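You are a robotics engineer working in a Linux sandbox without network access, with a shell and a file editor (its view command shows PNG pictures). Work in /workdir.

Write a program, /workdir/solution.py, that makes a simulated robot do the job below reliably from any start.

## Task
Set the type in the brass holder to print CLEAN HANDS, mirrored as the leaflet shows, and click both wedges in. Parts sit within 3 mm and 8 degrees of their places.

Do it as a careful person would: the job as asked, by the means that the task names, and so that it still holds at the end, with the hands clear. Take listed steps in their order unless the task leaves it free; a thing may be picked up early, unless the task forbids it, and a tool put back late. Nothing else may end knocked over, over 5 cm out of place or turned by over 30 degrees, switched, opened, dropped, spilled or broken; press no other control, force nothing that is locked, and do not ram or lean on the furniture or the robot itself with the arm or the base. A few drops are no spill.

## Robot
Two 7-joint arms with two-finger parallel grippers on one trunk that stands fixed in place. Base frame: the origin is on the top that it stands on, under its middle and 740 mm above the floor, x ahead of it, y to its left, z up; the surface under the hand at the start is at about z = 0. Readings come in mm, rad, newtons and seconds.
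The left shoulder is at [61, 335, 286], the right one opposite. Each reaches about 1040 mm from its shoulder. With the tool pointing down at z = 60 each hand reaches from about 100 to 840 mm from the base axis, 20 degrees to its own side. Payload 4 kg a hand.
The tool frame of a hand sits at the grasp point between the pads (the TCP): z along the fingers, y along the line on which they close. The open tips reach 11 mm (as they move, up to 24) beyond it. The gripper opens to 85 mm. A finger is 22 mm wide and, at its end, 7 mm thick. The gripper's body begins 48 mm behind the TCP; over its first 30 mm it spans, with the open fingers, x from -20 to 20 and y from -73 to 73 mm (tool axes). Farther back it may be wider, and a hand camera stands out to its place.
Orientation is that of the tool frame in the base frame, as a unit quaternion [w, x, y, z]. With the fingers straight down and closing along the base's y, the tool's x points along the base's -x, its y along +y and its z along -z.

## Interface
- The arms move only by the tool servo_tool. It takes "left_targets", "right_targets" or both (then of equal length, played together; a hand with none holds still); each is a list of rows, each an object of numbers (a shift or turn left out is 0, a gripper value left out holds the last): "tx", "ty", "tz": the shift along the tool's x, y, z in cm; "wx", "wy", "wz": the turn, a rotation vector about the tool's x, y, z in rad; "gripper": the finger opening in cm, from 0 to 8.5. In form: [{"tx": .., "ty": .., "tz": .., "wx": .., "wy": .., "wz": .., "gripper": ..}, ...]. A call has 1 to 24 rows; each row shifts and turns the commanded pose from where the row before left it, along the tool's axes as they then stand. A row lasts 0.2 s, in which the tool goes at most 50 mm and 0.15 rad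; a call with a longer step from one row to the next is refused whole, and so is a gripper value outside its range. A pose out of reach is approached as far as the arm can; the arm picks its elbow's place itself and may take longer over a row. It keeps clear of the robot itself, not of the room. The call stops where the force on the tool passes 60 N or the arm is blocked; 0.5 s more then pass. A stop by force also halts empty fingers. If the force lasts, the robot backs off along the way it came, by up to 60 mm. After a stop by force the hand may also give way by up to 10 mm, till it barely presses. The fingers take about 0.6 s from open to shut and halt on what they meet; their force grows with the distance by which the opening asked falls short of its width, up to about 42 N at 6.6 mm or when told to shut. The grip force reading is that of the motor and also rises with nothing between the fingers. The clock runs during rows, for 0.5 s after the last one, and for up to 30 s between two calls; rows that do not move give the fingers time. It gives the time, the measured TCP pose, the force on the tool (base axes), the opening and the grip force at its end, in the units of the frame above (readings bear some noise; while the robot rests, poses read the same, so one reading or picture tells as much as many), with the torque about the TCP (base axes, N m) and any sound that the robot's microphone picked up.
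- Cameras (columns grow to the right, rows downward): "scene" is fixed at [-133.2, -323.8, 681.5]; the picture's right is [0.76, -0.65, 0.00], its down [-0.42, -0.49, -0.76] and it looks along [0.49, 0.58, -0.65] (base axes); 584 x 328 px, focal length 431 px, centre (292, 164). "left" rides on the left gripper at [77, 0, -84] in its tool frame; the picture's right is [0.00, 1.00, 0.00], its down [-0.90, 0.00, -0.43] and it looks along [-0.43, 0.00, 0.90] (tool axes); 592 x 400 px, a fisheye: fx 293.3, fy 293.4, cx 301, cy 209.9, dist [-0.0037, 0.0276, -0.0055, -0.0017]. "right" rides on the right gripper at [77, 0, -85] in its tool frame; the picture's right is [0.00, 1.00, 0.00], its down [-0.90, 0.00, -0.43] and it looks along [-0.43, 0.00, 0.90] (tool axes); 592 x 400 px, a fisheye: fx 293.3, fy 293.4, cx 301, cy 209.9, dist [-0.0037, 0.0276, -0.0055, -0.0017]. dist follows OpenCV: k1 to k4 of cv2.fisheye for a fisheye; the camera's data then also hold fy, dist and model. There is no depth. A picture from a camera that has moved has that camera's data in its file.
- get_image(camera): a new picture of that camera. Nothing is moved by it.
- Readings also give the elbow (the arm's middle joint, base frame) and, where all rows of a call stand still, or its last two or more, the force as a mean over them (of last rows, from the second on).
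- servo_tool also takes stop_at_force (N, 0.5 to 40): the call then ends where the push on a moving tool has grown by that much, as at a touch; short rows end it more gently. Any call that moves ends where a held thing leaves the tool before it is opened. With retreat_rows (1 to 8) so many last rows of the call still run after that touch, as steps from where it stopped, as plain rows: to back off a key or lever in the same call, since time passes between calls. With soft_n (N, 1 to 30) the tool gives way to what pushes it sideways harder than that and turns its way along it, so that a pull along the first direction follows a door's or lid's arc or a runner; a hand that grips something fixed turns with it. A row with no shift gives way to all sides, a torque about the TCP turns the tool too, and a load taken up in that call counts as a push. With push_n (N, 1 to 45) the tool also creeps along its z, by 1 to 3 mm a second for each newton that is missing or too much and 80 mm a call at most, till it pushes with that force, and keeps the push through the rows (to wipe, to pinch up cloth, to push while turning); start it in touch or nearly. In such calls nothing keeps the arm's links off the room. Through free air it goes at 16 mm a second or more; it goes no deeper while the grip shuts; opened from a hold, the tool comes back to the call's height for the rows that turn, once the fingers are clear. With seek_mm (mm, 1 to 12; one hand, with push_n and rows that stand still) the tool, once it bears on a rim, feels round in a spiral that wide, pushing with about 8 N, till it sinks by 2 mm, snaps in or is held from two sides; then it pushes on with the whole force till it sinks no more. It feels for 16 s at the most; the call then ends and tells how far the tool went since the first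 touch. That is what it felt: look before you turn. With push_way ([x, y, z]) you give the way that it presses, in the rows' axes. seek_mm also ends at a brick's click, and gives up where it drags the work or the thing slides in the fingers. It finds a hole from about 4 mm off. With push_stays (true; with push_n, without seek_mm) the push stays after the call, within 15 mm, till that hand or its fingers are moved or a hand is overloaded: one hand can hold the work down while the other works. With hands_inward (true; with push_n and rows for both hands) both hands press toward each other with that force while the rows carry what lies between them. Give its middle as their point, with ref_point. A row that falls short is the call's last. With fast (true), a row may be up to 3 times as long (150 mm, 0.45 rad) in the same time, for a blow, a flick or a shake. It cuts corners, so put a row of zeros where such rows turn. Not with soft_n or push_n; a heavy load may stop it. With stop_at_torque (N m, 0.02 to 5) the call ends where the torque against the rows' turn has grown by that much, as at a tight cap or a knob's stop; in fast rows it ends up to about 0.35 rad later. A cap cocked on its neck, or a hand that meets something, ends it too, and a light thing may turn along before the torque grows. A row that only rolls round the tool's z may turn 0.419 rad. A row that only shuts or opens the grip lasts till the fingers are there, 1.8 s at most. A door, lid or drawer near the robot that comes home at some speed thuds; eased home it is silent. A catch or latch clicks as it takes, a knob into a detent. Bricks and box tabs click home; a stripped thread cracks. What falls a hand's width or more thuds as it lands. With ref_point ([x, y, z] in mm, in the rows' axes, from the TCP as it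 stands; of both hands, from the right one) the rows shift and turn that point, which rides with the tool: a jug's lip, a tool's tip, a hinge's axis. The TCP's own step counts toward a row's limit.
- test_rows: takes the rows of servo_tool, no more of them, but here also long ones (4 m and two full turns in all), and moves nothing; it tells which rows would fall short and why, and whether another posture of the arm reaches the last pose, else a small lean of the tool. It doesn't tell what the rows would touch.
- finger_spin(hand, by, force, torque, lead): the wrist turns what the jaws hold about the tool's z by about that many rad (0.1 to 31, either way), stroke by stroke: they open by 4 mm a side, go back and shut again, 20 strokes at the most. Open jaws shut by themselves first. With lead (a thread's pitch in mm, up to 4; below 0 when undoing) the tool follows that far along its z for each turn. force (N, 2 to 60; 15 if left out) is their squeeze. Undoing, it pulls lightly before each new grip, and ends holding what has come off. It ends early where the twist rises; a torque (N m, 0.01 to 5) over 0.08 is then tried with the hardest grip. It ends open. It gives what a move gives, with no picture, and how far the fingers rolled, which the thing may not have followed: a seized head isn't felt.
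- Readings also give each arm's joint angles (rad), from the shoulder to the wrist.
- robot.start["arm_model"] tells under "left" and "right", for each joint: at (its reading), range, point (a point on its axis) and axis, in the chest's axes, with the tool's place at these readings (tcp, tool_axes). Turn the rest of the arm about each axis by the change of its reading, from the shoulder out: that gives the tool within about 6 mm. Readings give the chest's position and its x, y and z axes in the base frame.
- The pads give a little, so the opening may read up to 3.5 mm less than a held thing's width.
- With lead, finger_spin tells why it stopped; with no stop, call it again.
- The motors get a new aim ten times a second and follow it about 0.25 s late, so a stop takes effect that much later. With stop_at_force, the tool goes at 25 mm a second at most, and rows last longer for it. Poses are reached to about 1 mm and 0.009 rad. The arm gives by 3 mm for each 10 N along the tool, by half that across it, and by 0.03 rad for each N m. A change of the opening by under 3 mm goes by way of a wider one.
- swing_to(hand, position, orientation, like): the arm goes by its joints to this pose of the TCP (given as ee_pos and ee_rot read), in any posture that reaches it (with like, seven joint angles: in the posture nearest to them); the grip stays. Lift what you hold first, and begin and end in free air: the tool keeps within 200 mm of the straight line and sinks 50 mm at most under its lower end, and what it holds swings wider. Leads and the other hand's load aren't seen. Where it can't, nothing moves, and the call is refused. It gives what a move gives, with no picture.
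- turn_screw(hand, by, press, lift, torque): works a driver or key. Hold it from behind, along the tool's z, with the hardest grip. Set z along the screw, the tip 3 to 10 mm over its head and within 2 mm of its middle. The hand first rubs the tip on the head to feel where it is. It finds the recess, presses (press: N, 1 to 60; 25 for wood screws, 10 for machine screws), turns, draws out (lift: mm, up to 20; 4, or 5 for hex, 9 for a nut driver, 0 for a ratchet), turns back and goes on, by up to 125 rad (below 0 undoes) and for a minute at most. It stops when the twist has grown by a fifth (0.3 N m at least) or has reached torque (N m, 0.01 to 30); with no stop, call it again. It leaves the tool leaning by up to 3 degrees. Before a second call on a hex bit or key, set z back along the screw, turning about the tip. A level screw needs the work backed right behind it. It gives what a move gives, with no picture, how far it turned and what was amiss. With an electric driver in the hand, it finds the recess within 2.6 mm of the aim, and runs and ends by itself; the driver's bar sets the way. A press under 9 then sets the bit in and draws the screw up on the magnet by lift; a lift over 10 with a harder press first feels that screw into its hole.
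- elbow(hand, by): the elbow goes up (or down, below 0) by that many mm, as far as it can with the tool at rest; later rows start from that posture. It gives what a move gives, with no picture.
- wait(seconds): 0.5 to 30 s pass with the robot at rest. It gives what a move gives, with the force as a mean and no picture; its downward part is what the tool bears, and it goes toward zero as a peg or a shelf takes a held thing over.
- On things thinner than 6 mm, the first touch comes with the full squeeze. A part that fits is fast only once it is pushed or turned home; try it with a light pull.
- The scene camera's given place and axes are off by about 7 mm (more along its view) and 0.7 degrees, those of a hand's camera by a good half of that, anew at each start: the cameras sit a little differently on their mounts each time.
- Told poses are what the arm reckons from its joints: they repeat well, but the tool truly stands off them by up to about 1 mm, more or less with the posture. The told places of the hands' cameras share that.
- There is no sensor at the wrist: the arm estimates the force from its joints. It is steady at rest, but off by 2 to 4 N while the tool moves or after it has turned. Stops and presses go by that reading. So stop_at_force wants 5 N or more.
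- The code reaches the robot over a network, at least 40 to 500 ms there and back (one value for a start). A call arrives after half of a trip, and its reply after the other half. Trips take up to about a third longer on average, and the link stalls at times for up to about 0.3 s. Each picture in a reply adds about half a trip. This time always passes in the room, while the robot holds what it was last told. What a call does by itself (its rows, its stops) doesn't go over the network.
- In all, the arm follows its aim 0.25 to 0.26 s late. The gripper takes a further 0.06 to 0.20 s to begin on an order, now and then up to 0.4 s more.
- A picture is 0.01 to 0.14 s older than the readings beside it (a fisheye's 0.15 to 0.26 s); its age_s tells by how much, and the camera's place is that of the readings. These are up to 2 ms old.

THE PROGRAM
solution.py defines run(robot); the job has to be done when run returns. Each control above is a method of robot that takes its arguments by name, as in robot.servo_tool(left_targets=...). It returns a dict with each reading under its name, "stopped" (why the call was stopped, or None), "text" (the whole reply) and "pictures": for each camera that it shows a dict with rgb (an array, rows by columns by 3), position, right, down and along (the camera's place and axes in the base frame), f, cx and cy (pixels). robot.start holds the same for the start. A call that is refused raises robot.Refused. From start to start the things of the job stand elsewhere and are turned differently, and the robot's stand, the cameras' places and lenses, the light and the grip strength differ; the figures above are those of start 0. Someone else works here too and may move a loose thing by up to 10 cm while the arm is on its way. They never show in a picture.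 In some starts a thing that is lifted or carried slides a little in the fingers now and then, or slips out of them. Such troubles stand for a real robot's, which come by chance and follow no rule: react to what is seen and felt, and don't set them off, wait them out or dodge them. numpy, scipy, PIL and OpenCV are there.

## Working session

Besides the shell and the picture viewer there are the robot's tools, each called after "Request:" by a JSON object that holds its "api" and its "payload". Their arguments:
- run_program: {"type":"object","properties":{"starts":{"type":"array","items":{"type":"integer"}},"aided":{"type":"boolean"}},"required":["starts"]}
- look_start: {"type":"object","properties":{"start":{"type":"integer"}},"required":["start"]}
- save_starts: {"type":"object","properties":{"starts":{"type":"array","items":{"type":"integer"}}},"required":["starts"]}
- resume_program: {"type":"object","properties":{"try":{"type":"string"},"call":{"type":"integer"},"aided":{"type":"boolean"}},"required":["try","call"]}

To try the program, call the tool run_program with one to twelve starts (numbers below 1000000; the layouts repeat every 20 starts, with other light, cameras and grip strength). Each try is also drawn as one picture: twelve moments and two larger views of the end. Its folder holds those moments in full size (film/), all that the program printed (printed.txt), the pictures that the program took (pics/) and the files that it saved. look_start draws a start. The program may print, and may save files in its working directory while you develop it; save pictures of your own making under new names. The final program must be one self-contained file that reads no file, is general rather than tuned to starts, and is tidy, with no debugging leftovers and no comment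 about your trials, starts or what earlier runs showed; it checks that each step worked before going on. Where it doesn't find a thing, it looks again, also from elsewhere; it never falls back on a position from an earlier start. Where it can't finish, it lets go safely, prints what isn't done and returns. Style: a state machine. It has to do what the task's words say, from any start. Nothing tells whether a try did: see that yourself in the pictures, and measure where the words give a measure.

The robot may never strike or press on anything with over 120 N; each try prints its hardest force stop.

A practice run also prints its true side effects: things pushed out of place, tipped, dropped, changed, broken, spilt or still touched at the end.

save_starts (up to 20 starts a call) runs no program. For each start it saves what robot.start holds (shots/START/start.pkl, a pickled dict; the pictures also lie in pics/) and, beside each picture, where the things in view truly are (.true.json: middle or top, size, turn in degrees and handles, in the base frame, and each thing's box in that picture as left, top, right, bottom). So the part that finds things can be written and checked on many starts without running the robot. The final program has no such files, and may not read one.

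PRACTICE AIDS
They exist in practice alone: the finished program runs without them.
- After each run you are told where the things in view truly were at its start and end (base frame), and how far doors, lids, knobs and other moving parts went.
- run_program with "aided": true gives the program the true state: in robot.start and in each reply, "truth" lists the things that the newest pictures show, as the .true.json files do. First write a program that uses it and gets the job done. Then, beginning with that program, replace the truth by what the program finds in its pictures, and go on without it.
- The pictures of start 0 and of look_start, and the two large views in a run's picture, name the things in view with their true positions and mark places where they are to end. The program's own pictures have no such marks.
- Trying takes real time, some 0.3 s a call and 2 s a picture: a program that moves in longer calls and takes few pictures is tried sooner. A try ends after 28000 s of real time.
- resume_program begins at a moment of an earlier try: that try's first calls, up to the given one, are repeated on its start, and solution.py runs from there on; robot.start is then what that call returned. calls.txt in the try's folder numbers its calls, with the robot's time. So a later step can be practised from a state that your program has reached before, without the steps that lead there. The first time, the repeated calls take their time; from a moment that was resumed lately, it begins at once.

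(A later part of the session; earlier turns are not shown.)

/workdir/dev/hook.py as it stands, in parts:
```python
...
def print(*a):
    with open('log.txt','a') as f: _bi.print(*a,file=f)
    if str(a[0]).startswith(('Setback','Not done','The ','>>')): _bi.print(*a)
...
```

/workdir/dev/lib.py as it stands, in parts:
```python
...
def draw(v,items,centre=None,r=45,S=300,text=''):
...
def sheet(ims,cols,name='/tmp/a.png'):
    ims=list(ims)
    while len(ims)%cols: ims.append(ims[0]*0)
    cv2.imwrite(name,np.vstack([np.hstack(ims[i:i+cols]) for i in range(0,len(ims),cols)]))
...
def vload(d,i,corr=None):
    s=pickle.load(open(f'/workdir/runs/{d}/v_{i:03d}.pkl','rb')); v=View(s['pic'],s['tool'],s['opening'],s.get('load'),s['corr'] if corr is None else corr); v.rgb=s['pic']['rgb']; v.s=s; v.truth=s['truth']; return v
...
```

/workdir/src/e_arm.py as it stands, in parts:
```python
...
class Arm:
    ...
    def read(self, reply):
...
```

View /tmp/a.png

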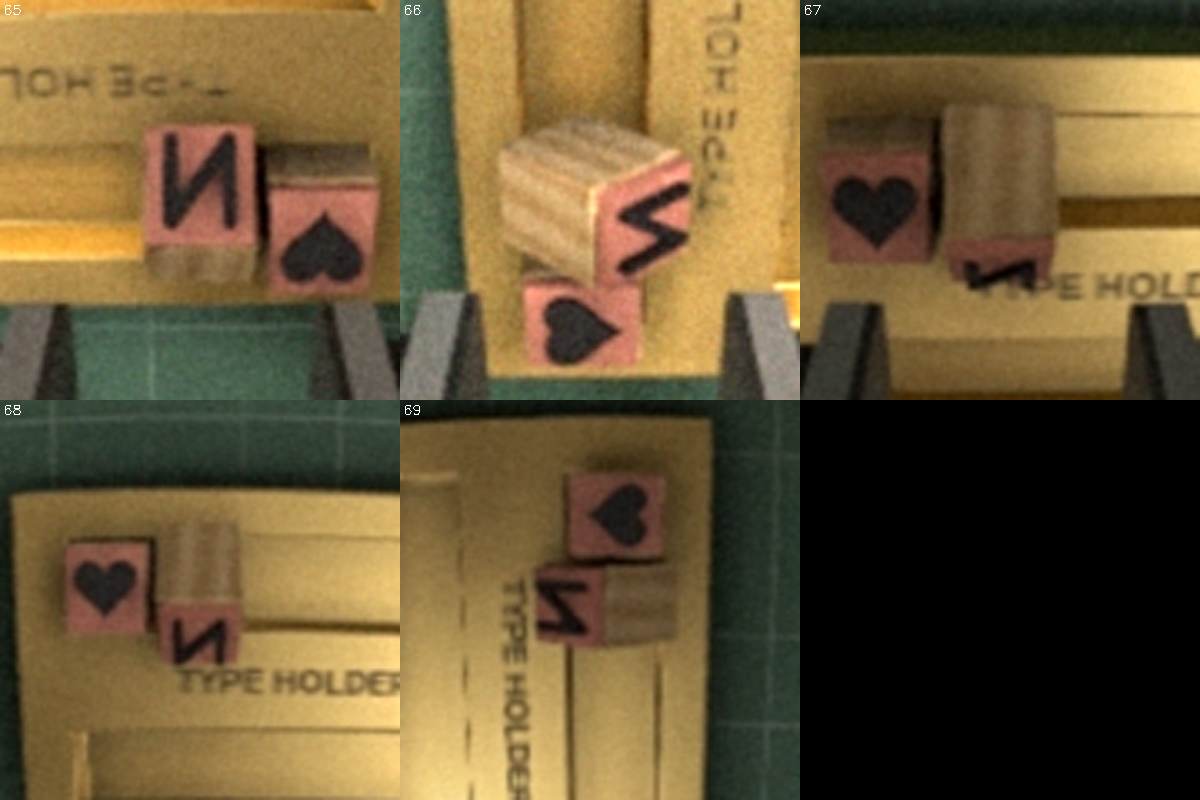

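```bash
cd /workdir && grep -nE "^STATE|Setback|>>|!!|truth|  part |TEST|ELBOW" runs/019_start17/log.txt | grep -v "heard: snap$" | cut -c1-230 | head -230 | awk 'NR>20' | grep -vE "STATE (choose|insert|verify)"
```

```text
112:STATE examine call 133 t 179 1 (None, [323.0, 44.0, 23.0])
122:Setback: there is no room to grip a part
123:STATE recover call 148 t 196 1 (None, [324.0, 44.0, 24.0])
128:STATE examine call 150 t 202 1 (None, [324.0, 44.0, 24.0])
138:Setback: there is no room to grip a part
139:STATE recover call 165 t 219 1 (None, [324.0, 44.0, 24.0])
144:STATE examine call 167 t 225 1 (None, [324.0, 44.0, 24.0])
154:Setback: there is no room to grip a part
155:STATE recover call 182 t 241 1 (None, [323.0, 44.0, 24.0])
160:STATE examine call 184 t 248 1 (None, [323.0, 44.0, 24.0])
170:Setback: there is no room to grip a part
171:STATE recover call 199 t 264 1 (None, [324.0, 44.0, 24.0])
176:STATE examine call 201 t 270 1 (None, [324.0, 44.0, 24.0])
186:Setback: there is no room to grip a part
187:STATE recover call 216 t 287 1 (None, [324.0, 44.0, 24.0])
192:STATE approach call 218 t 293 1 ('N', [416.0, -167.0, 18.0])
195:    part N [ 416.8 -168.2   18.    -0.    -0.  -141.4] 0.96
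196:      truth N [415.0, -168.0, 18.0] 39.0 0 est-true [ 1.8 -0.2  0. ]
197:STATE grasp call 221 t 296 1 ('N', [417.0, -168.0, 18.0])
201:STATE bring call 225 t 303 1 ('N', [417.0, -168.0, 18.0])
205:      truth N [324.0, 65.0, 61.0] 90.0 1 est-true [ 0.8  1.2 -1.7]
208:    !! left 309.2 stopped in row 5 (left hand): the force on the tool changed by as much as was asked; the commanded pose now lies on the row's line, as far along as the tool got
210:Setback: stopped in row 5 (left hand): the force on the tool changed by as much as was asked; the commanded pose now lies on the row's line, as far along as the tool got
211:STATE recover call 230 t 309 1 ('N', [417.0, -168.0, 18.0])
215:STATE bring call 232 t 312 1 ('N', [417.0, -168.0, 18.0])
219:      truth N [324.0, 64.0, 60.0] 90.0 1 est-true [ 1.   1.2 -1.2]
222:    !! left 317.1 stopped in row 4 (left hand): the force on the tool changed by as much as was asked; the commanded pose now lies on the row's line, as far along as the tool got
224:Setback: stopped in row 4 (left hand): the force on the tool changed by as much as was asked; the commanded pose now lies on the row's line, as far along as the tool got
225:STATE recover call 237 t 317 1 ('N', [417.0, -168.0, 18.0])
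229:STATE bring call 239 t 320 1 ('N', [417.0, -168.0, 18.0])
230:>> monkey drop N 1 call 240
232:Setback: the part slipped out
233:STATE recover call 241 t 323 1 ('N', [417.0, -168.0, 18.0])
247:STATE examine call 258 t 343 1 (None, [384.0, 64.0, 14.0])
259:    part None [ 383.6   66.8   14.  -119.7   14.9  119.7] 0.87
260:      truth N [383.0, 65.0, 14.0] 178.0 90 est-true [0.6 1.8 0. ]
261:STATE grasp call 277 t 366 1 (None, [384.0, 67.0, 14.0])
266:STATE set_down call 283 t 377 1 (None, [384.0, 67.0, 14.0])
273:STATE examine call 291 t 390 1 (None, [400.0, 115.0, 18.0])
284:    part N [399.9 115.7  18.    0.    0.  -60. ] 0.94
285:      truth N [400.0, 114.0, 18.0] -60.0 0 est-true [-0.1  1.7  0. ]
287:STATE approach call 308 t 410 1 ('N', [400.0, 116.0, 18.0])
290:    part N [400.  116.5  18.    0.    0.  119.8] 0.86
291:      truth N [400.0, 114.0, 18.0] -60.0 0 est-true [-0.   2.5  0. ]
292:STATE grasp call 311 t 412 1 ('N', [400.0, 117.0, 18.0])
296:STATE bring call 315 t 419 1 ('N', [400.0, 117.0, 18.0])
300:      truth N [325.0, 62.0, 59.0] -90.0 1 est-true [ 0.7  3.  -0.1]
303:    !! right 424.9 stopped in row 4 (right hand): the force on the tool changed by as much as was asked; the commanded pose now lies on the row's line, as far along as the tool got
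305:Setback: stopped in row 4 (right hand): the force on the tool changed by as much as was asked; the commanded pose now lies on the row's line, as far along as the tool got
306:STATE recover call 320 t 425 1 ('N', [400.0, 117.0, 18.0])
310:STATE bring call 322 t 428 1 ('N', [400.0, 117.0, 18.0])
311:>> monkey drop N 1 call 323
313:Setback: the part slipped out
314:STATE recover call 324 t 430 1 ('N', [400.0, 117.0, 18.0])
327:STATE examine call 339 t 445 1 (None, [341.0, 121.0, 14.0])
337:    part None [341.  120.5  14.   60.3  74.6 -60.3] 0.88
338:      truth N [341.0, 119.0, 14.0] 83.0 90 est-true [-0.   1.5  0. ]
339:>> monkey holder [270.  -14.7  22.5   0.    0.  -83.3]
340:STATE grasp call 354 t 462 1 (None, [341.0, 121.0, 14.0])
346:STATE set_down call 362 t 476 1 (None, [341.0, 121.0, 14.0])
352:STATE examine call 368 t 484 1 (None, [400.0, 115.0, 14.0])
362:    part None [400.2 115.4  14.   61.6  73.9 -61.6] 0.88
363:      truth N [400.0, 114.0, 14.0] 100.0 90 est-true [0.2 1.4 0. ]
364:STATE grasp call 383 t 500 1 (None, [400.0, 115.0, 14.0])
370:STATE set_down call 391 t 513 1 (None, [400.0, 115.0, 14.0])
377:STATE examine call 399 t 526 1 (None, [400.0, 75.0, 18.0])
387:    part N [400.7  76.2  18.    0.    0.  119.7] 0.95
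388:      truth N [400.0, 75.0, 18.0] -60.0 0 est-true [0.7 1.2 0. ]
390:STATE approach call 414 t 542 1 ('N', [401.0, 76.0, 18.0])
393:    part N [400.8  76.7  18.    0.    0.  -60.2] 0.93
394:      truth N [400.0, 75.0, 18.0] -60.0 0 est-true [0.8 1.7 0. ]
395:STATE grasp call 417 t 546 1 ('N', [401.0, 77.0, 18.0])
399:STATE bring call 421 t 553 1 ('N', [401.0, 77.0, 18.0])
400:>> monkey drop N 1 call 422
402:Setback: the part slipped out
403:STATE recover call 423 t 556 1 ('N', [401.0, 77.0, 18.0])
416:STATE examine call 438 t 571 1 (None, [324.0, 44.0, 24.0])
426:    part None [324.2  44.8  23.5  45.7 100.  -95.9] 0.72
427:      truth N [324.0, 43.0, 24.0] -180.0 90 est-true [ 0.2  1.8 -0.5]
428:STATE grasp call 453 t 587 1 (None, [324.0, 45.0, 24.0])
433:Setback: the fingers did not get the part
434:STATE recover call 461 t 600 1 (None, [324.0, 45.0, 24.0])
436:Setback: the arm fell short
437:STATE recover call 463 t 604 1 (None, [324.0, 45.0, 24.0])
451:STATE examine call 480 t 623 1 (None, [324.0, 45.0, 15.0])
460:    part None [323.3  45.6  23.6  42.8 102.5 -98.3] 0.74
461:      truth N [323.0, 44.0, 24.0] -180.0 90 est-true [ 0.3  1.6 -0.4]
462:STATE grasp call 493 t 638 1 (None, [323.0, 46.0, 24.0])
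468:    !! right 651.1 stopped in row 1 (right hand): the held thing left the tool; the commanded pose is now the measured one
469:Setback: the fingers did not get the part
470:STATE recover call 503 t 652 1 (None, [323.0, 46.0, 24.0])
483:STATE examine call 518 t 670 1 (None, [323.0, 47.0, 15.0])
493:    part None [324.1  46.2  20.5  88.1   1.5   3.9] 0.72
494:      truth N [323.0, 45.0, 21.0] -179.0 90 est-true [ 1.1  1.2 -0.5]
495:STATE grasp call 533 t 688 1 (None, [324.0, 46.0, 20.0])
502:STATE set_down call 543 t 702 1 (None, [324.0, 46.0, 20.0])
509:STATE examine call 551 t 716 1 (None, [400.0, 95.0, 18.0])
519:    part N [ 401.2   97.7   18.    -0.    -0.  -139.4] 0.95
520:      truth N [401.0, 96.0, 18.0] -139.0 0 est-true [0.2 1.7 0. ]
522:STATE approach call 566 t 731 1 ('N', [401.0, 98.0, 18.0])
525:    part N [ 400.6   97.1   18.    -0.    -0.  -139.2] 0.86
526:      truth N [401.0, 96.0, 18.0] -139.0 0 est-true [-0.4  1.1  0. ]
527:STATE grasp call 569 t 734 1 ('N', [401.0, 97.0, 18.0])
531:STATE bring call 573 t 741 1 ('N', [401.0, 97.0, 18.0])
532:>> monkey drop N 1 call 574
534:Setback: the part slipped out
535:STATE recover call 575 t 745 1 ('N', [401.0, 97.0, 18.0])
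549:STATE examine call 592 t 763 1 (None, [309.0, 51.0, 31.0])
559:    part None [309.4  51.6  31.   76.9 -55.8 -55.8] 0.71
560:      truth N [309.0, 50.0, 31.0] -71.0 90 est-true [0.4 1.6 0. ]
561:STATE grasp call 607 t 780 1 (None, [309.0, 52.0, 31.0])
566:STATE set_down call 613 t 791 1 (None, [309.0, 52.0, 31.0])
572:STATE examine call 619 t 800 1 (None, [400.0, 95.0, 15.0])
582:    part None [399.3  96.   15.   73.6 -62.2 -62.2] 0.85
583:      truth N [399.0, 94.0, 15.0] -80.0 90 est-true [0.3 2.  0. ]
584:STATE grasp call 634 t 816 1 (None, [399.0, 96.0, 15.0])
590:STATE set_down call 642 t 829 1 (None, [399.0, 96.0, 15.0])
599:STATE examine call 654 t 849 1 (None, [420.0, 75.0, 18.0])
604:    TEST right [ 414.6   70.2   75.9 -169.   -60.9    0.2] [415.   66.8  75.  155.9  90.   -0. ] [ 51.  44.   5.  86. 175. -50. 175.] right hand would fall short: row 1, 2, 3 (row 1: joint 5, 7 at its end (1 is at the shoulder
605:    !! right 860.1 right hand out of reach, approached as far as the arm can: row 1
606:    ELBOW right [ 247. -104.  587.] [ 248. -104.  587.] [-0.2 -0.1 -0.6]
607:    TEST right [ 414.4   70.1   75.3 -169.1  -60.6    0.4] [415.   66.8  75.  155.9  90.   -0. ] [ 51.  44.   6.  86. 175. -50. 175.] right hand would fall short: row 1, 2, 3 (row 1: joint 5, 7 at its end (1 is at the shoulder
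608:Setback: a pose is out of reach
609:STATE recover call 666 t 860 1 (None, [420.0, 75.0, 18.0])
614:STATE examine call 668 t 863 1 (None, [420.0, 75.0, 18.0])
615:    TEST right [ 414.4   70.1   75.3 -169.1  -60.6    0.4] [ 424.    67.1   75.   -99.8 -149.8   -0. ] [ 51.  44.   6.  86. 175. -50. 175.] right hand would fall short: row 1, 2, 3, 4, 5, 6, 7, 8, 9, 10 (row 1: joint 5, 7 at i
616:    !! right 865.0 right hand out of reach, approached as far as the arm can: row 1
617:    ELBOW right [ 248. -104.  587.] [ 248. -104.  587.] [0. 0. 0.]
618:    TEST right [ 414.4   70.1   75.3 -169.1  -60.6    0.4] [ 424.    67.1   75.   -99.8 -149.8   -0. ] [ 51.  44.   6.  86. 175. -50. 175.] right hand would fall short: row 1, 2, 3, 4, 5, 6, 7, 8, 9, 10 (row 1: joint 5, 7 at i
619:Setback: a pose is out of reach
620:STATE recover call 673 t 865 1 (None, [420.0, 75.0, 18.0])
625:STATE examine call 675 t 868 1 (None, [420.0, 75.0, 18.0])
626:    TEST right [ 414.4   70.1   75.3 -169.1  -60.6    0.4] [ 424.    67.1   75.   -99.8 -149.8   -0. ] [ 51.  44.   6.  86. 175. -50. 175.] right hand would fall short: row 1, 2, 3, 4, 5, 6, 7, 8, 9, 10 (row 1: joint 5, 7 at i
627:    !! right 869.8 right hand out of reach, approached as far as the arm can: row 1
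628:    ELBOW right [ 248. -104.  587.] [ 248. -104.  587.] [0. 0. 0.]
629:    TEST right [ 414.4   70.1   75.3 -169.1  -60.6    0.4] [ 424.    67.1   75.   -99.8 -149.8   -0. ] [ 51.  44.   6.  86. 175. -50. 175.] right hand would fall short: row 1, 2, 3, 4, 5, 6, 7, 8, 9, 10 (row 1: joint 5, 7 at i
630:Setback: a pose is out of reach
631:STATE recover call 680 t 870 1 (None, [420.0, 75.0, 18.0])
636:STATE examine call 682 t 873 1 (None, [420.0, 75.0, 18.0])
637:    TEST right [ 414.4   70.1   75.3 -169.1  -60.6    0.4] [ 433.4   67.6   75.3 -108.3 -131.9   10.9] [ 51.  44.   6.  86. 175. -50. 175.] right hand would fall short: row 1, 2, 3, 4, 5, 6, 7, 8, 9, 10 (row 1: joint 5, 7 at i
638:    !! right 874.6 right hand out of reach, approached as far as the arm can: row 1
639:    ELBOW right [ 248. -104.  587.] [ 248. -104.  587.] [0. 0. 0.]
640:    TEST right [ 414.4   70.1   75.3 -169.1  -60.6    0.4] [ 433.4   67.6   75.3 -108.3 -131.9   10.9] [ 51.  44.   6.  86. 175. -50. 175.] right hand would fall short: row 1, 2, 3, 4, 5, 6, 7, 8, 9, 10 (row 1: joint 5, 7 at i
641:Setback: a pose is out of reach
642:STATE recover call 687 t 875 1 (None, [420.0, 75.0, 18.0])
647:STATE examine call 689 t 878 1 (None, [420.0, 75.0, 18.0])
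654:    TEST right [ 410.6   69.8   74.3 -173.8  -46.4    0.2] [ 421.2   70.2   74.7 -115.  -138.4    0. ] [ 57.  45.  15.  87. 166. -51. 172.] right hand would fall short: row 2, 3, 4, 5, 6, 7, 8, 9, 10 (row 2: joint 5, 7 at its 
655:    !! right 890.2 right hand out of reach, approached as far as the arm can: row 1
656:    ELBOW right [224. -83. 585.] [224. -83. 584.] [ 0.   0.1 -0.2]
657:    TEST right [ 410.6   69.9   74.1 -173.8  -46.2    0.2] [ 421.2   70.2   74.7 -115.  -138.4    0. ] [ 57.  45.  15.  87. 166. -51. 172.] right hand would fall short: row 2, 3, 4, 5, 6, 7, 8, 9, 10 (row 2: joint 5, 7 at its 
658:Setback: a pose is out of reach
659:STATE recover call 704 t 890 1 (None, [420.0, 75.0, 18.0])
664:STATE examine call 706 t 893 1 (None, [420.0, 75.0, 18.0])
671:    TEST right [410.7  71.   75.1 173.9  46.4   0.2] [ 427.5   70.7   74.9 -120.1 -126.1    8.2] [ 58.  45.  16.  87. 166. -51. 172.] right hand would fall short: row 3, 4, 5, 6, 7, 8, 9, 10 (row 3: joint 5, 7 at its end (1 is
672:    !! right 905.3 right hand out of reach, approached as far as the arm can: row 1
673:    ELBOW right [222. -82. 585.] [222. -82. 585.] [ 0.  -0.1 -0.2]
674:    TEST right [410.7  70.9  74.9 173.9  46.4   0.2] [ 427.5   70.7   74.9 -120.1 -126.1    8.2] [ 58.  45.  16.  87. 166. -51. 172.] right hand would fall short: row 3, 4, 5, 6, 7, 8, 9, 10 (row 3: joint 5, 7 at its end (1 is
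675:Setback: a pose is out of reach
676:STATE recover call 721 t 905 1 (None, [420.0, 75.0, 18.0])
681:STATE examine call 723 t 908 1 (None, [420.0, 75.0, 18.0])
688:    TEST right [410.5  70.6  74.5 173.9  46.4  -0.2] [412.4  70.5  75.  119.9 126.3   8.2] [ 58.  45.  16.  87. 166. -51. 173.] right hand would fall short: row 3, 4, 5, 6, 7, 8, 9, 10 (row 3: joint 5, 7 at its end (1 is at th
689:    !! right 920.6 right hand out of reach, approached as far as the arm can: row 1
690:    ELBOW right [222. -81. 584.] [222. -81. 584.] [ 0.4 -0.3 -0.1]
691:    TEST right [410.9  70.3  74.4 173.9  46.3  -0.4] [412.4  70.5  75.  119.9 126.3   8.2] [ 58.  45.  16.  87. 166. -51. 173.] right hand would fall short: row 3, 4, 5, 6, 7, 8, 9, 10 (row 3: joint 5, 7 at its end (1 is at th
692:Setback: a pose is out of reach
693:STATE recover call 738 t 921 1 (None, [420.0, 75.0, 18.0])
698:STATE examine call 740 t 924 1 (None, [420.0, 75.0, 18.0])
705:    TEST right [411.1  70.7  74.7 173.6  46.8   0. ] [ 420.3   63.2   75.  -119.6 -127.    -8.7] [ 58.  45.  15.  87. 167. -51. 172.] right hand would fall short: row 2, 3, 4, 5, 6, 7, 8, 9, 10 (row 2: joint 5, 7 at its end (1
706:    !! right 936.0 right hand out of reach, approached as far as the arm can: row 1
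707:    ELBOW right [223. -83. 584.] [223. -83. 585.] [0. 0. 0.]
708:    TEST right [411.1  70.7  74.7 173.6  46.7   0. ] [ 420.3   63.2   75.  -119.6 -127.    -8.7] [ 58.  45.  15.  87. 167. -51. 172.] right hand would fall short: row 2, 3, 4, 5, 6, 7, 8, 9, 10 (row 2: joint 5, 7 at its end (1
709:Setback: a pose is out of reach
710:STATE recover call 755 t 936 1 (None, [420.0, 75.0, 18.0])
715:STATE examine call 757 t 939 1 (None, [420.0, 75.0, 18.0])
722:    TEST right [ 411.3   70.3   75.2 -173.9  -46.3   -0.1] [420.4  78.   75.2 119.7 126.8  -8.7] [ 58.  44.  16.  87. 166. -51. 172.] right hand would fall short: row 3, 4, 5, 6, 7, 8, 9, 10 (row 3: joint 5, 7 at its end (1 is
723:    !! right 951.1 right hand out of reach, approached as far as the arm can: row 1
724:    ELBOW right [223. -83. 585.] [223. -83. 585.] [ 0.  -0.1  0. ]
725:    TEST right [ 411.3   70.    75.3 -173.9  -45.9   -0.2] [420.4  78.   75.2 119.7 126.8  -8.7] [ 58.  44.  16.  87. 166. -51. 172.] right hand would fall short: row 3, 4, 5, 6, 7, 8, 9, 10 (row 3: joint 5, 7 at its end (1 is
```

```bash
cd /workdir && sed -n '584,608p' runs/019_start17/log.txt | cut -c1-330; echo; sed -n '428,470p' runs/019_start17/log.txt | cut -c1-230; python3 - <<'E'
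exec(open('/workdir/dev/lib.py').read())
import re
L=open('/workdir/runs/019_start17/log.txt').read().split('\n')
ids=[int(l.split()[1]) for l in L[111:122]+L[415:427]+L[482:493] if l.strip().startswith('pic')]
print(ids)
ims=[]
for i in ids:
    v=vload('019_start17',i); ims.append(draw(v,[],(324,44,24),60,400,str(i)))
sheet(ims,3)
E
```

```text
STATE grasp call 634 t 816 1 (None, [399.0, 96.0, 15.0])
    mv r 819.9 [390.8  99.1  76.4] e [-0.4 -0.1 -0.3] [-0.3  0.1  0.1] F [0. 2. 0.] w 29.0 j [ 78  41  25 102   0  26 -99] [  31. -308.] el [124 -57 600]
    mv r 822.9 [382.8  93.2  72.4] e [-0.   0.5  0.3] [ 0.2 -0.1 -0. ] F [ 0. -0. -2.] w 29.0 j [102  50  46 115  23   6 -88] [  35. -322.] el [ -2 -10 551]
    mv r 824.0 [382.8  93.2  50.9] e [ 0.5 -0.8 -0.3] [ 0.2 -0.1 -0.1] F [ 1.  1. -0.] w 29.0
    mv r 825.6 [382.8  93.2  34.9] e [ 0.1 -0.1 -0.5] [-0.1  0.3 -0.1] F [-0. -2. -1.] w 29.0
    mv r 829.3 [382.9  93.1  76.4] e [-0.1 -0.1  0.5] [-0.   0.2 -0. ] F [ 0. -0. -1.] w 16.1
STATE set_down call 642 t 829 1 (None, [399.0, 96.0, 15.0])
    mv r 832.4 [390.6  83.7  81.7] e [-0.2  0.1 -0.1] [ 0.2  0.1 -0. ] F [-1.  1. -0.] w 16.1 j [100  48  54 123  55 -16 -53] [  24. -282.] el [ 15 -16 562]
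    mv r 835.4 [398.3  74.3  83.9] e [ 0.7 -0.3  0.4] [ 0.1 -0.1  0. ] F [-2. -2. -0.] w 16.1 j [ 99  60  73 130  58 -52   5] [  24. -263.] el [ 11  35 490]
    mv r 838.4 [406.1  64.9  82. ] e [-0.3  0.1  0.2] [-0.2 -0.2  0.1] F [-2. -3. -0.] w 16.1 j [ 90  72  82 133  55 -83  66] [  34. -229.] el [ 69  73 409]
    mv r 841.4 [413.1  56.4  75.8] e [-0.2 -0.  -0.1] [ 0.1  0.2 -0.3] F [-4. -3. -1.] w 16.1 j [  78   75   76  133   51 -100  126] [  47. -184.] el [154  68 387]
    mv r 843.7 [413.1  56.4  44.8] e [ 0.  -0.4  0.1] [0.1 0.2 0.1] F [-0.  1. -0.] w 16.1
    mv r 846.0 [413.1  56.4  33.8] e [ 0.6 -0.   1.2] [-0.2 -0.2  0.2] F [-0. -2.  2.] w 16.1
    mv r 848.8 [413.4  56.4  71.9] e [-0.4  0.1  0.1] [-0.1 -0.1  0.1] F [ 1. -2.  0.] w 28.7
STATE choose call 654 t 849 1 (None, [399.0, 96.0, 15.0])
STATE examine call 654 t 849 1 (None, [420.0, 75.0, 18.0])
    mv r 852.0 [412.2  69.8  76.5] e [ 0.5  0.7 -0.5] [-0.2  0.2 -0.3] F [-0. -2.  2.] w 30.8 j [ 89  79  96 111  80 -93 138] [  17. -255.] el [ 83  84 358]
    mv r 854.9 [411.3  80.5  75. ] e [-0.3 -0.5  0.2] [ 0.1 -0.3  0.1] F [ 0. -3.  2.] w 30.8 j [ 87  81  98  87  98 -98 151] [  50. -260.] el [ 98  85 346]
    pic 100 right examine
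    mv r 858.6 [414.1  69.9  75. ] e [0.5 0.3 0.9] [0.3 0.3 0.4] F [-0. -3. -1.] w 30.8 j [ 51  44   5  86 175 -50 175] [  50. -188.] el [ 247 -104  587]
    TEST right [ 414.6   70.2   75.9 -169.   -60.9    0.2] [415.   66.8  75.  155.9  90.   -0. ] [ 51.  44.   5.  86. 175. -50. 175.] right hand would fall short: row 1, 2, 3 (row 1: joint 5, 7 at its end (1 is at the shoulder); short by 2.0 mm and 0.105 rad; another posture of the arm reaches the last pose)
    !! right 860.1 right hand out of reach, approached as far as the arm can: row 1
    ELBOW right [ 247. -104.  587.] [ 248. -104.  587.] [-0.2 -0.1 -0.6]
    TEST right [ 414.4   70.1   75.3 -169.1  -60.6    0.4] [415.   66.8  75.  155.9  90.   -0. ] [ 51.  44.   6.  86. 175. -50. 175.] right hand would fall short: row 1, 2, 3 (row 1: joint 5, 7 at its end (1 is at the shoulder); short by 2.0 mm and 0.105 rad; another posture of the arm reaches the last pose)
Setback: a pose is out of reach

STATE grasp call 453 t 587 1 (None, [324.0, 45.0, 24.0])
    mv r 591.9 [327.7  45.   76.6] e [ 0.  -0.4  0.9] [-0.  -0.3  0.2] F [-2. -1.  2.] w 31.1 j [ 28  51 -31  84   8  65  -6] [  66. -166.] el [ 352 -184  551]
    mv r 594.7 [339.1  45.4  75.9] e [-0.1  0.1 -0.8] [0.1 0.2 0.1] F [-1. -1.  0.] w 31.1 j [ 20  68 -44  66  11  85  37] [  88. -118.] el [ 428 -206  449]
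    mv r 595.9 [339.1  45.4  57. ] e [-0.4 -0.3  0. ] [0.1 0.2 0.1] F [-1. -0. -1.] w 31.1
    mv r 597.6 [339.1  45.4  41. ] e [2.6 0.8 2.3] [ 0.1 -0.5 -0.5] F [2. 0. 5.] w 33.2
Setback: the fingers did not get the part
STATE recover call 461 t 600 1 (None, [324.0, 45.0, 24.0])
    mv r 604.2 [342.4  47.2  76. ] e [-3.2 -2.1 -8.9] [-0.2 -0.4  0. ] F [ 2. -2. -0.] w 30.8
Setback: the arm fell short
STATE recover call 463 t 604 1 (None, [324.0, 45.0, 24.0])
    mv r 607.1 [339.1  45.2  75.9] e [0.  0.1 0.7] [ 0.  -0.2  0. ] F [ 0.  0. -2.] w 30.8
    mv r 610.3 [294.4  25.3 100.4] e [-0.3  0.2  0.5] [-0.1  0.1  0.3] F [0. 1. 0.] w 85.0 j [ 32  39 -28  99  10  53 -17] [  53. -178.] el [ 287 -195  614]
    mv r 612.3 [276.6  17.3 110. ] e [ 0.6  0.  -0.3] [-0.3  0.2  0.1] F [-0.  1. -1.] w 85.0 j [ 45  30 -19 109  14  43 -41] [  42. -208.] el [ 215 -186  649]
    pic 75 right recover
    mv r 615.8 [334.5   1.8 109.9] e [-0.3 -0.7 -0.6] [ 0.2 -0.3  0.1] F [0. 1. 0.] w 85.0 j [ 25  37 -38 105  30  48  21] [  43. -131.] el [ 288 -232  626]
    mv r 617.6 [351.7  -2.8 110. ] e [ 0.2  0.1 -0.2] [ 0.1  0.5 -0.3] F [-1.  0.  1.] w 85.0 j [ 20  40 -44 103  34  51  41] [  45. -108.] el [ 312 -247  613]
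    pic 76 right recover
    mv r 621.0 [367.2  55.  110. ] e [-0.3  0.4  0.2] [-0.3 -0.   0. ] F [-1. -2. -1.] w 85.0 j [ 19  52 -59  92  48  65  99] [ 50. -42.] el [ 373 -230  549]
    mv r 622.8 [371.8  72.3 110. ] e [ 0.6 -0.3 -0.4] [ 0.3 -0.2 -0.1] F [-2. -4. -1.] w 85.0 j [ 20  55 -62  89  52  68 118] [ 51. -22.] el [ 385 -223  531]
    pic 77 right recover
    mat [360.   35.5   6.    0.    0.   90. ] [397. 168.] holder [270.  -14.7  22.5   0.    0.  -83.3] [array([-4.7, -1.2, 11. ,  0.4,  0.2,  0.7]), array([ 1.9,  0.4,  3.5,  0.2,  0.8, -0.1])]
    loose [('Y', [399, -94, 18], 0.92), ('D', [273, 217, 18], 0.9), ('S', [408, 12, 18], 0.93), ('A', [452, -86, 18], 0.9), ('H', [239, -139, 18], 0.92), ('C', [270, 130, 18], 0.91), ('T', [341, 164, 18], 0.91), ('wedge', [410, 24
STATE choose call 480 t 623 1 (None, [324.0, 45.0, 24.0])
STATE examine call 480 t 623 1 (None, [324.0, 45.0, 15.0])
    mv r 627.2 [332.2  49.9  75. ] e [-0.3  0.2  0.2] [ 0.1 -0.2 -0.2] F [-2. -3. -3.] w 30.8
    pic 78 right examine
    mv r 630.6 [329.4  39.4  75. ] e [-0.4 -0.1  0.6] [-0.2  0.1  0. ] F [-2. -1. -1.] w 30.8 j [ 26  46 -45 101  41  51  51] [ 41. -93.] el [ 335 -206  580]
    mv r 632.4 [328.6  36.2  75. ] e [ 0.4 -0.4 -0.9] [-0.1 -0.1  0.3] F [ 0.  1. -1.] w 30.8 j [ 28  44 -40 102  37  48  34] [  40. -114.] el [ 318 -200  591]
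    pic 79 right examine
    mv r 635.9 [318.2  38.9  74.8] e [0.4 0.5 1. ] [ 0.3  0.3 -0.2] F [1. 1. 0.] w 30.8 j [ 40  38 -21 103  19  42 -21] [  40. -184.] el [ 262 -167  617]
    mv r 637.7 [314.9  39.9  75. ] e [-0.1 -0.5 -0.1] [-0.1  0.1  0.3] F [-0.  1.  0.] w 30.8 j [ 44  38 -17 104  15  41 -39] [  40. -205.] el [ 247 -156  620]
    pic 80 right examine
    part None [323.3  45.6  23.6  42.8 102.5 -98.3] 0.74
      truth N [323.0, 44.0, 24.0] -180.0 90 est-true [ 0.3  1.6 -0.4]
STATE grasp call 493 t 638 1 (None, [323.0, 46.0, 24.0])
    mv r 642.4 [326.9  42.6  75.5] e [-0.1  0.1 -0.2] [-0.2 -0.2 -0. ] F [1. 2. 0.] w 30.8 j [ 40  46  -9  87  -8  62 -68] [  63. -242.] el [ 296 -140  578]
    mv r 645.4 [338.9  45.8  77. ] e [-0.3 -0.1 -0.1] [ 0.2  0.  -0.3] F [-2.  1.  0.] w 30.8 j [  39   59    1   68  -23   88 -108] [  88. -288.] el [ 344 -107  502]
    mv r 647.0 [341.4  46.4  75.9] e [-0.6  0.1 -0.5] [0.1 0.1 0.2] F [-1.  0. -2.] w 30.8
    mv r 648.1 [341.4  46.4  58.2] e [-0.4  0.2 -0. ] [0.1 0.1 0.2] F [-1.  1.  0.] w 30.8
    mv r 649.7 [341.4  46.4  42.2] e [1.8 0.1 2.5] [ 0.1 -0.1  0.2] F [ 1. -1.  3.] w 31.8
    !! right 651.1 stopped in row 1 (right hand): the held thing left the tool; the commanded pose is now the measured one
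Setback: the fingers did not get the part
STATE recover call 503 t 652 1 (None, [323.0, 46.0, 24.0])
[27, 28, 29, 72, 73, 74, 84, 85, 86]
```

View /tmp/a.png

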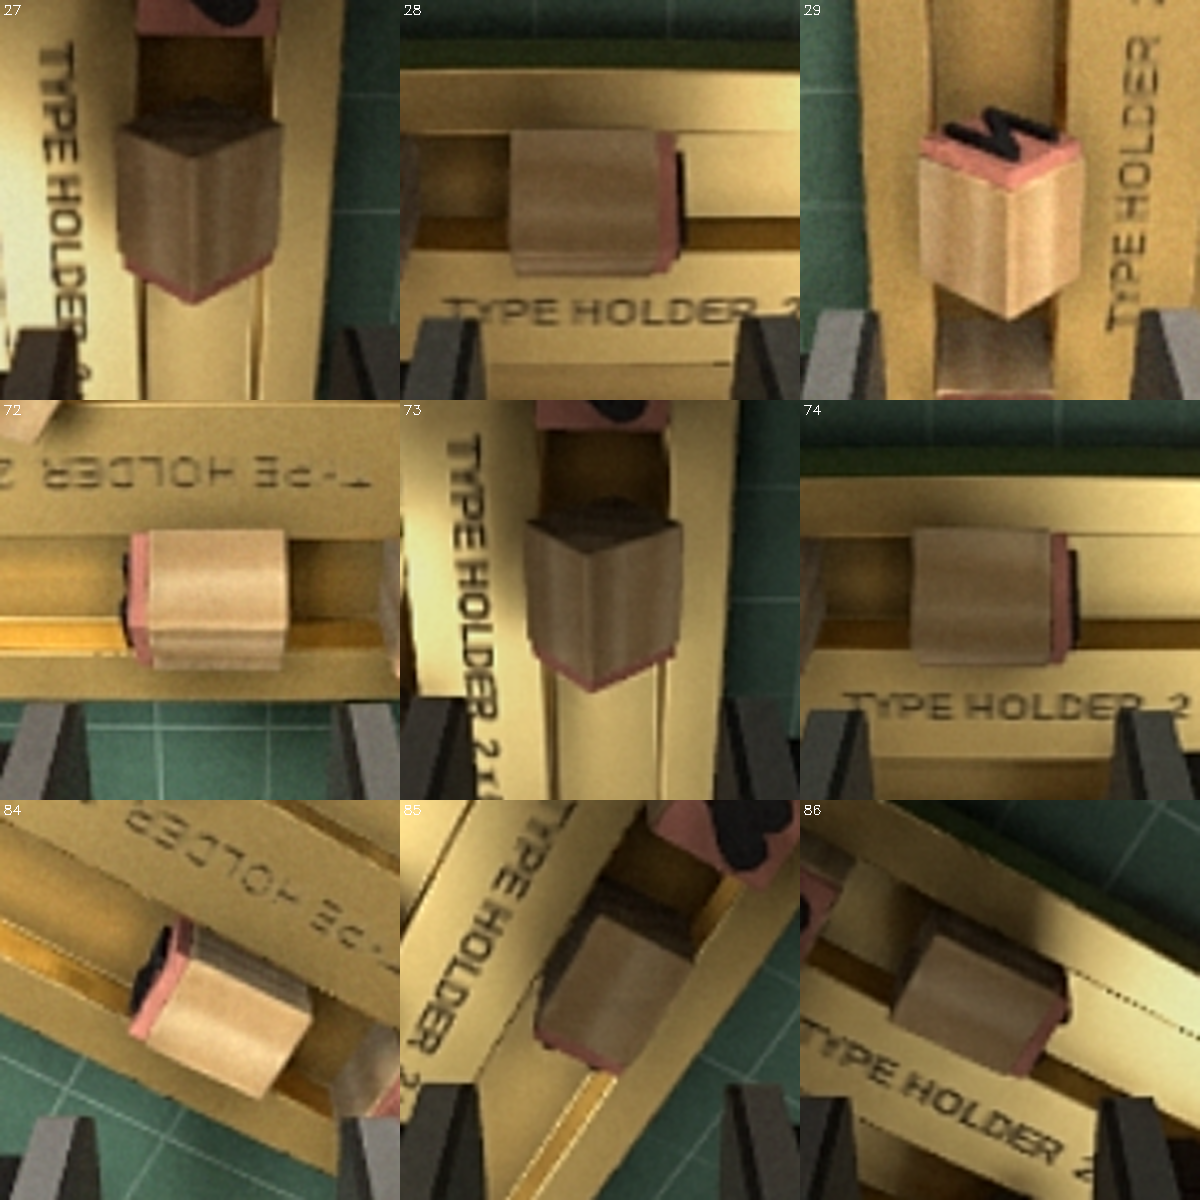

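```bash
cd /workdir && ls start0/pics pics | head -30; python3 - <<'E'
exec(open('/workdir/dev/lib.py').read())
ims=[]
for i in range(0,12):
    v=vload('018_start7',i); ims.append(draw(v,[],S=592,text=str(i)))
sheet(ims,3)
E
```

```text
pics:

start0/pics:
000_left.json
000_left.png
000_right.json
000_right.png
000_scene.json
000_scene.png
```

View /tmp/a.png

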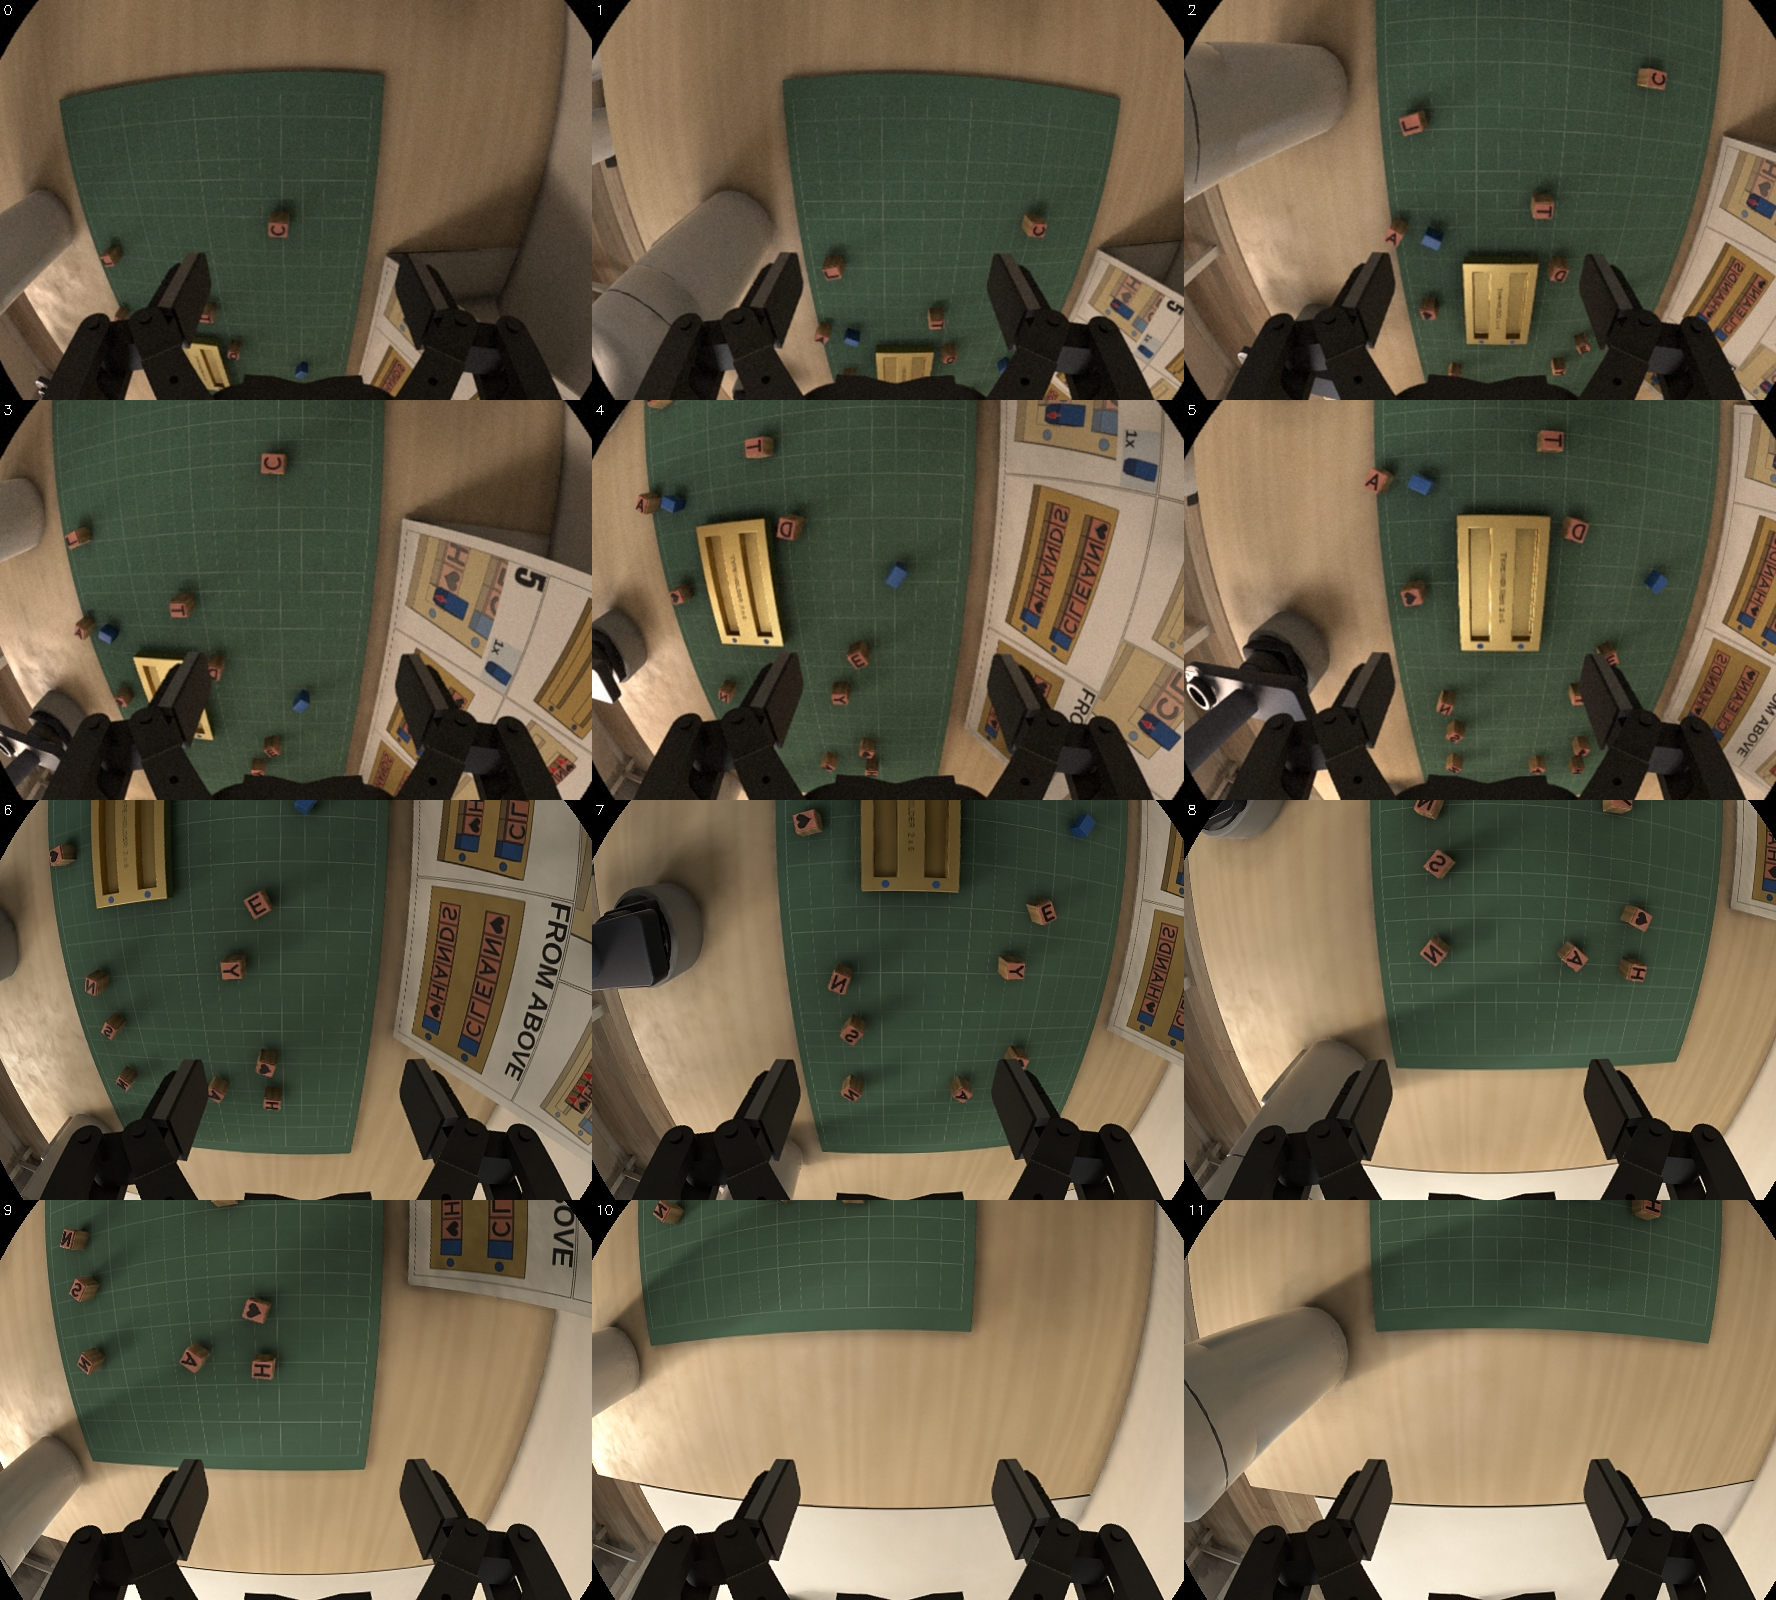

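```bash
cd /workdir && grep -nE "^STATE|Setback|>>|!!|truth|  part |TEST|ELBOW|holder \[" runs/019_start16/log.txt | grep -v "heard: snap$" | grep -vE "STATE (choose|insert|verify)" | cut -c1-200 | grep -nE -B3 -A6 "not to be seen|no room|did not get|monkey holder" | head -120; tail -5 runs/019_start16/printed.txt; ls runs/019_start16 | grep -v pkl; cat runs/0{17,18}*/log.txt 2>/dev/null | grep -oE " j \[[^]]*\]" | tr -d '[]' | awk '{print $7}' | sort -n | awk '{a[NR]=$1} END{print NR,a[1],a[int(NR*.001)+1],a[int(NR*.01)],a[int(NR*.05)],a[int(NR*.5)]}'
```

```text
11-82:STATE approach call 101 t 143 1 ('N', [256.0, 230.0, 18.0])
12-89:    part N [255.3 230.2  18.    0.    0.   34.1] 0.96
13-90:      truth N [256.0, 229.0, 18.0] -146.0 0 est-true [-0.7  1.2  0. ]
14:91:>> monkey holder [ 395.2   49.2   22.1   -0.    -0.  -104.9]
15-92:STATE grasp call 112 t 160 1 ('N', [255.0, 230.0, 18.0])
16-96:STATE bring call 116 t 168 1 ('N', [255.0, 230.0, 18.0])
17-98:>> monkey drop N 1 call 119
18-100:Setback: the part slipped out
19-101:STATE recover call 120 t 174 1 ('N', [255.0, 230.0, 18.0])
20-111:    mat [358.5  35.5   6.    0.    0.   90. ] [398. 170.] holder [ 395.2   49.2   22.1   -0.    -0.  -104.9] [array([-0.6, -0.5, -4.9, -0. , -0.3,  0.1]), array([-1.2, -0.5,  3.7, -0.3, -0. , -0.3
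--
29-144:STATE grasp call 169 t 238 1 ('N', [419.0, 196.0, 18.0])
30-148:STATE bring call 173 t 245 1 ('N', [419.0, 196.0, 18.0])
31-151:STATE relocate call 176 t 248 1 ('N', [419.0, 196.0, 18.0])
32:160:Setback: the holder is not to be seen
33-161:STATE recover call 189 t 264 1 ('N', [419.0, 196.0, 18.0])
34-163:    mat [358.5  35.5   6.    0.    0.   90. ] [398. 170.] holder [ 395.2   49.2   22.1   -0.    -0.  -104.9] [array([-0.6, -0.5, -4.9, -0. , -0.3,  0.1]), array([-1.2, -0.5,  3.7, -0.3, -0. , -0.3
35-165:STATE bring call 191 t 268 1 ('N', [419.0, 196.0, 18.0])
36-167:>> monkey drop N 1 call 194
37-169:Setback: the part slipped out
38-170:STATE recover call 195 t 275 1 ('N', [419.0, 196.0, 18.0])
--
46-199:STATE grasp call 224 t 307 1 ('N', [413.0, 42.0, 24.0])
47-203:STATE bring call 228 t 314 1 ('N', [413.0, 42.0, 24.0])
48-206:STATE relocate call 231 t 318 1 ('N', [413.0, 42.0, 24.0])
49:215:Setback: the holder is not to be seen
50-216:STATE recover call 244 t 333 1 ('N', [413.0, 42.0, 24.0])
51-218:    mat [358.5  35.5   6.    0.    0.   90. ] [398. 170.] holder [ 395.2   49.2   22.1   -0.    -0.  -104.9] [array([-0.6, -0.5, -4.9, -0. , -0.3,  0.1]), array([-1.2, -0.5,  3.7, -0.3, -0. , -0.3
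52-220:STATE bring call 246 t 338 1 ('N', [413.0, 42.0, 24.0])
53-225:STATE put_aside call 253 t 347 1 ('N', [413.0, 42.0, 24.0])
54-226:STATE set_down call 253 t 347 1 ('N', [413.0, 42.0, 24.0])
55-229:    !! right 354.2 stopped in row 8 (right hand): the force on the tool changed by as much as was asked; the commanded pose now lies on the row's line, as far along as the tool got
--
59-238:STATE grasp call 262 t 359 1 ('N', [420.0, 199.0, 18.0])
60-242:STATE bring call 266 t 366 1 ('N', [420.0, 199.0, 18.0])
61-245:STATE relocate call 269 t 368 1 ('N', [420.0, 199.0, 18.0])
62:254:Setback: the holder is not to be seen
63-255:STATE recover call 282 t 384 1 ('N', [420.0, 199.0, 18.0])
64-257:    mat [358.5  35.5   6.    0.    0.   90. ] [398. 170.] holder [ 395.2   49.2   22.1   -0.    -0.  -104.9] [array([-0.6, -0.5, -4.9, -0. , -0.3,  0.1]), array([-1.2, -0.5,  3.7, -0.3, -0. , -0.3
65-259:STATE bring call 284 t 389 1 ('N', [420.0, 199.0, 18.0])
66-261:>> monkey drop N 1 call 287
67-262:    !! right 395.3 heard: thud
68-264:Setback: the part slipped out
--
81-316:    part N [ 405.5   25.2   24.    -0.    -0.  -167.7] 0.88
82-317:      truth N [404.0, 23.0, 18.0] -168.0 0 est-true [1.5 2.2 6. ]
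83-318:STATE grasp call 343 t 458 1 ('N', [406.0, 25.0, 24.0])
84:321:Setback: the fingers did not get the part
85-322:STATE recover call 347 t 465 1 ('N', [406.0, 25.0, 24.0])
86-333:    mat [358.5  35.5   6.    0.    0.   90. ] [398. 170.] holder [ 395.2   49.2   22.1   -0.    -0.  -104.9] [array([-0.6, -0.5, -4.9, -0. , -0.3,  0.1]), array([-1.2, -0.5,  3.7, -0.3, -0. , -0.3
87-336:STATE approach call 364 t 485 1 ('N', [402.0, 30.0, 24.0])
88-339:    part N [399.5  29.2  24.    0.    0.   11.3] 0.84
89-340:      truth N [403.0, 29.0, 18.0] -169.0 0 est-true [-3.5  0.2  6. ]
90-341:STATE grasp call 367 t 489 1 ('N', [400.0, 29.0, 24.0])
--
109-405:STATE recover call 434 t 578 1 ('N', [399.0, 57.0, 18.0])
110-416:    mat [358.5  35.5   6.    0.    0.   90. ] [398. 170.] holder [302.5  34.2  21.5   0.    0.  -90. ] [array([-0.6, -0.5, -4.9, -0. , -0.3,  0.1]), array([-1.2, -0.5,  3.7, -0.3, -0. , -0.3])]
111-419:STATE examine call 451 t 597 1 (None, [327.0, 47.0, 26.0])
112:429:Setback: there is no room to grip a part
113-430:STATE recover call 466 t 617 1 (None, [326.0, 47.0, 28.0])
114-432:    mat [358.5  35.5   6.    0.    0.   90. ] [398. 170.] holder [302.5  34.2  21.5   0.    0.  -90. ] [array([-0.6, -0.5, -4.9, -0. , -0.3,  0.1]), array([-1.2, -0.5,  3.7, -0.3, -0. , -0.3])]
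115-435:STATE examine call 468 t 625 1 (None, [326.0, 47.0, 28.0])
116-448:    part None [326.1  47.2  27.8  67.1   9.3  61.1] 0.77
117-449:      truth N [327.0, 47.0, 28.0] 58.0 61 est-true [-0.9  0.2 -0.2]
118-450:STATE grasp call 487 t 153 1 (None, [326.0, 47.0, 28.0])
Setback: the part slipped out
Setback: there is no room to grip a part
>> monkey drop A 2 call 542
Setback: the part slipped out
The type is set and both wedges have clicked in.
calls.txt
film
film.png
log.txt
pics
printed.txt
solution.py
513 19 19 25 29 47
```

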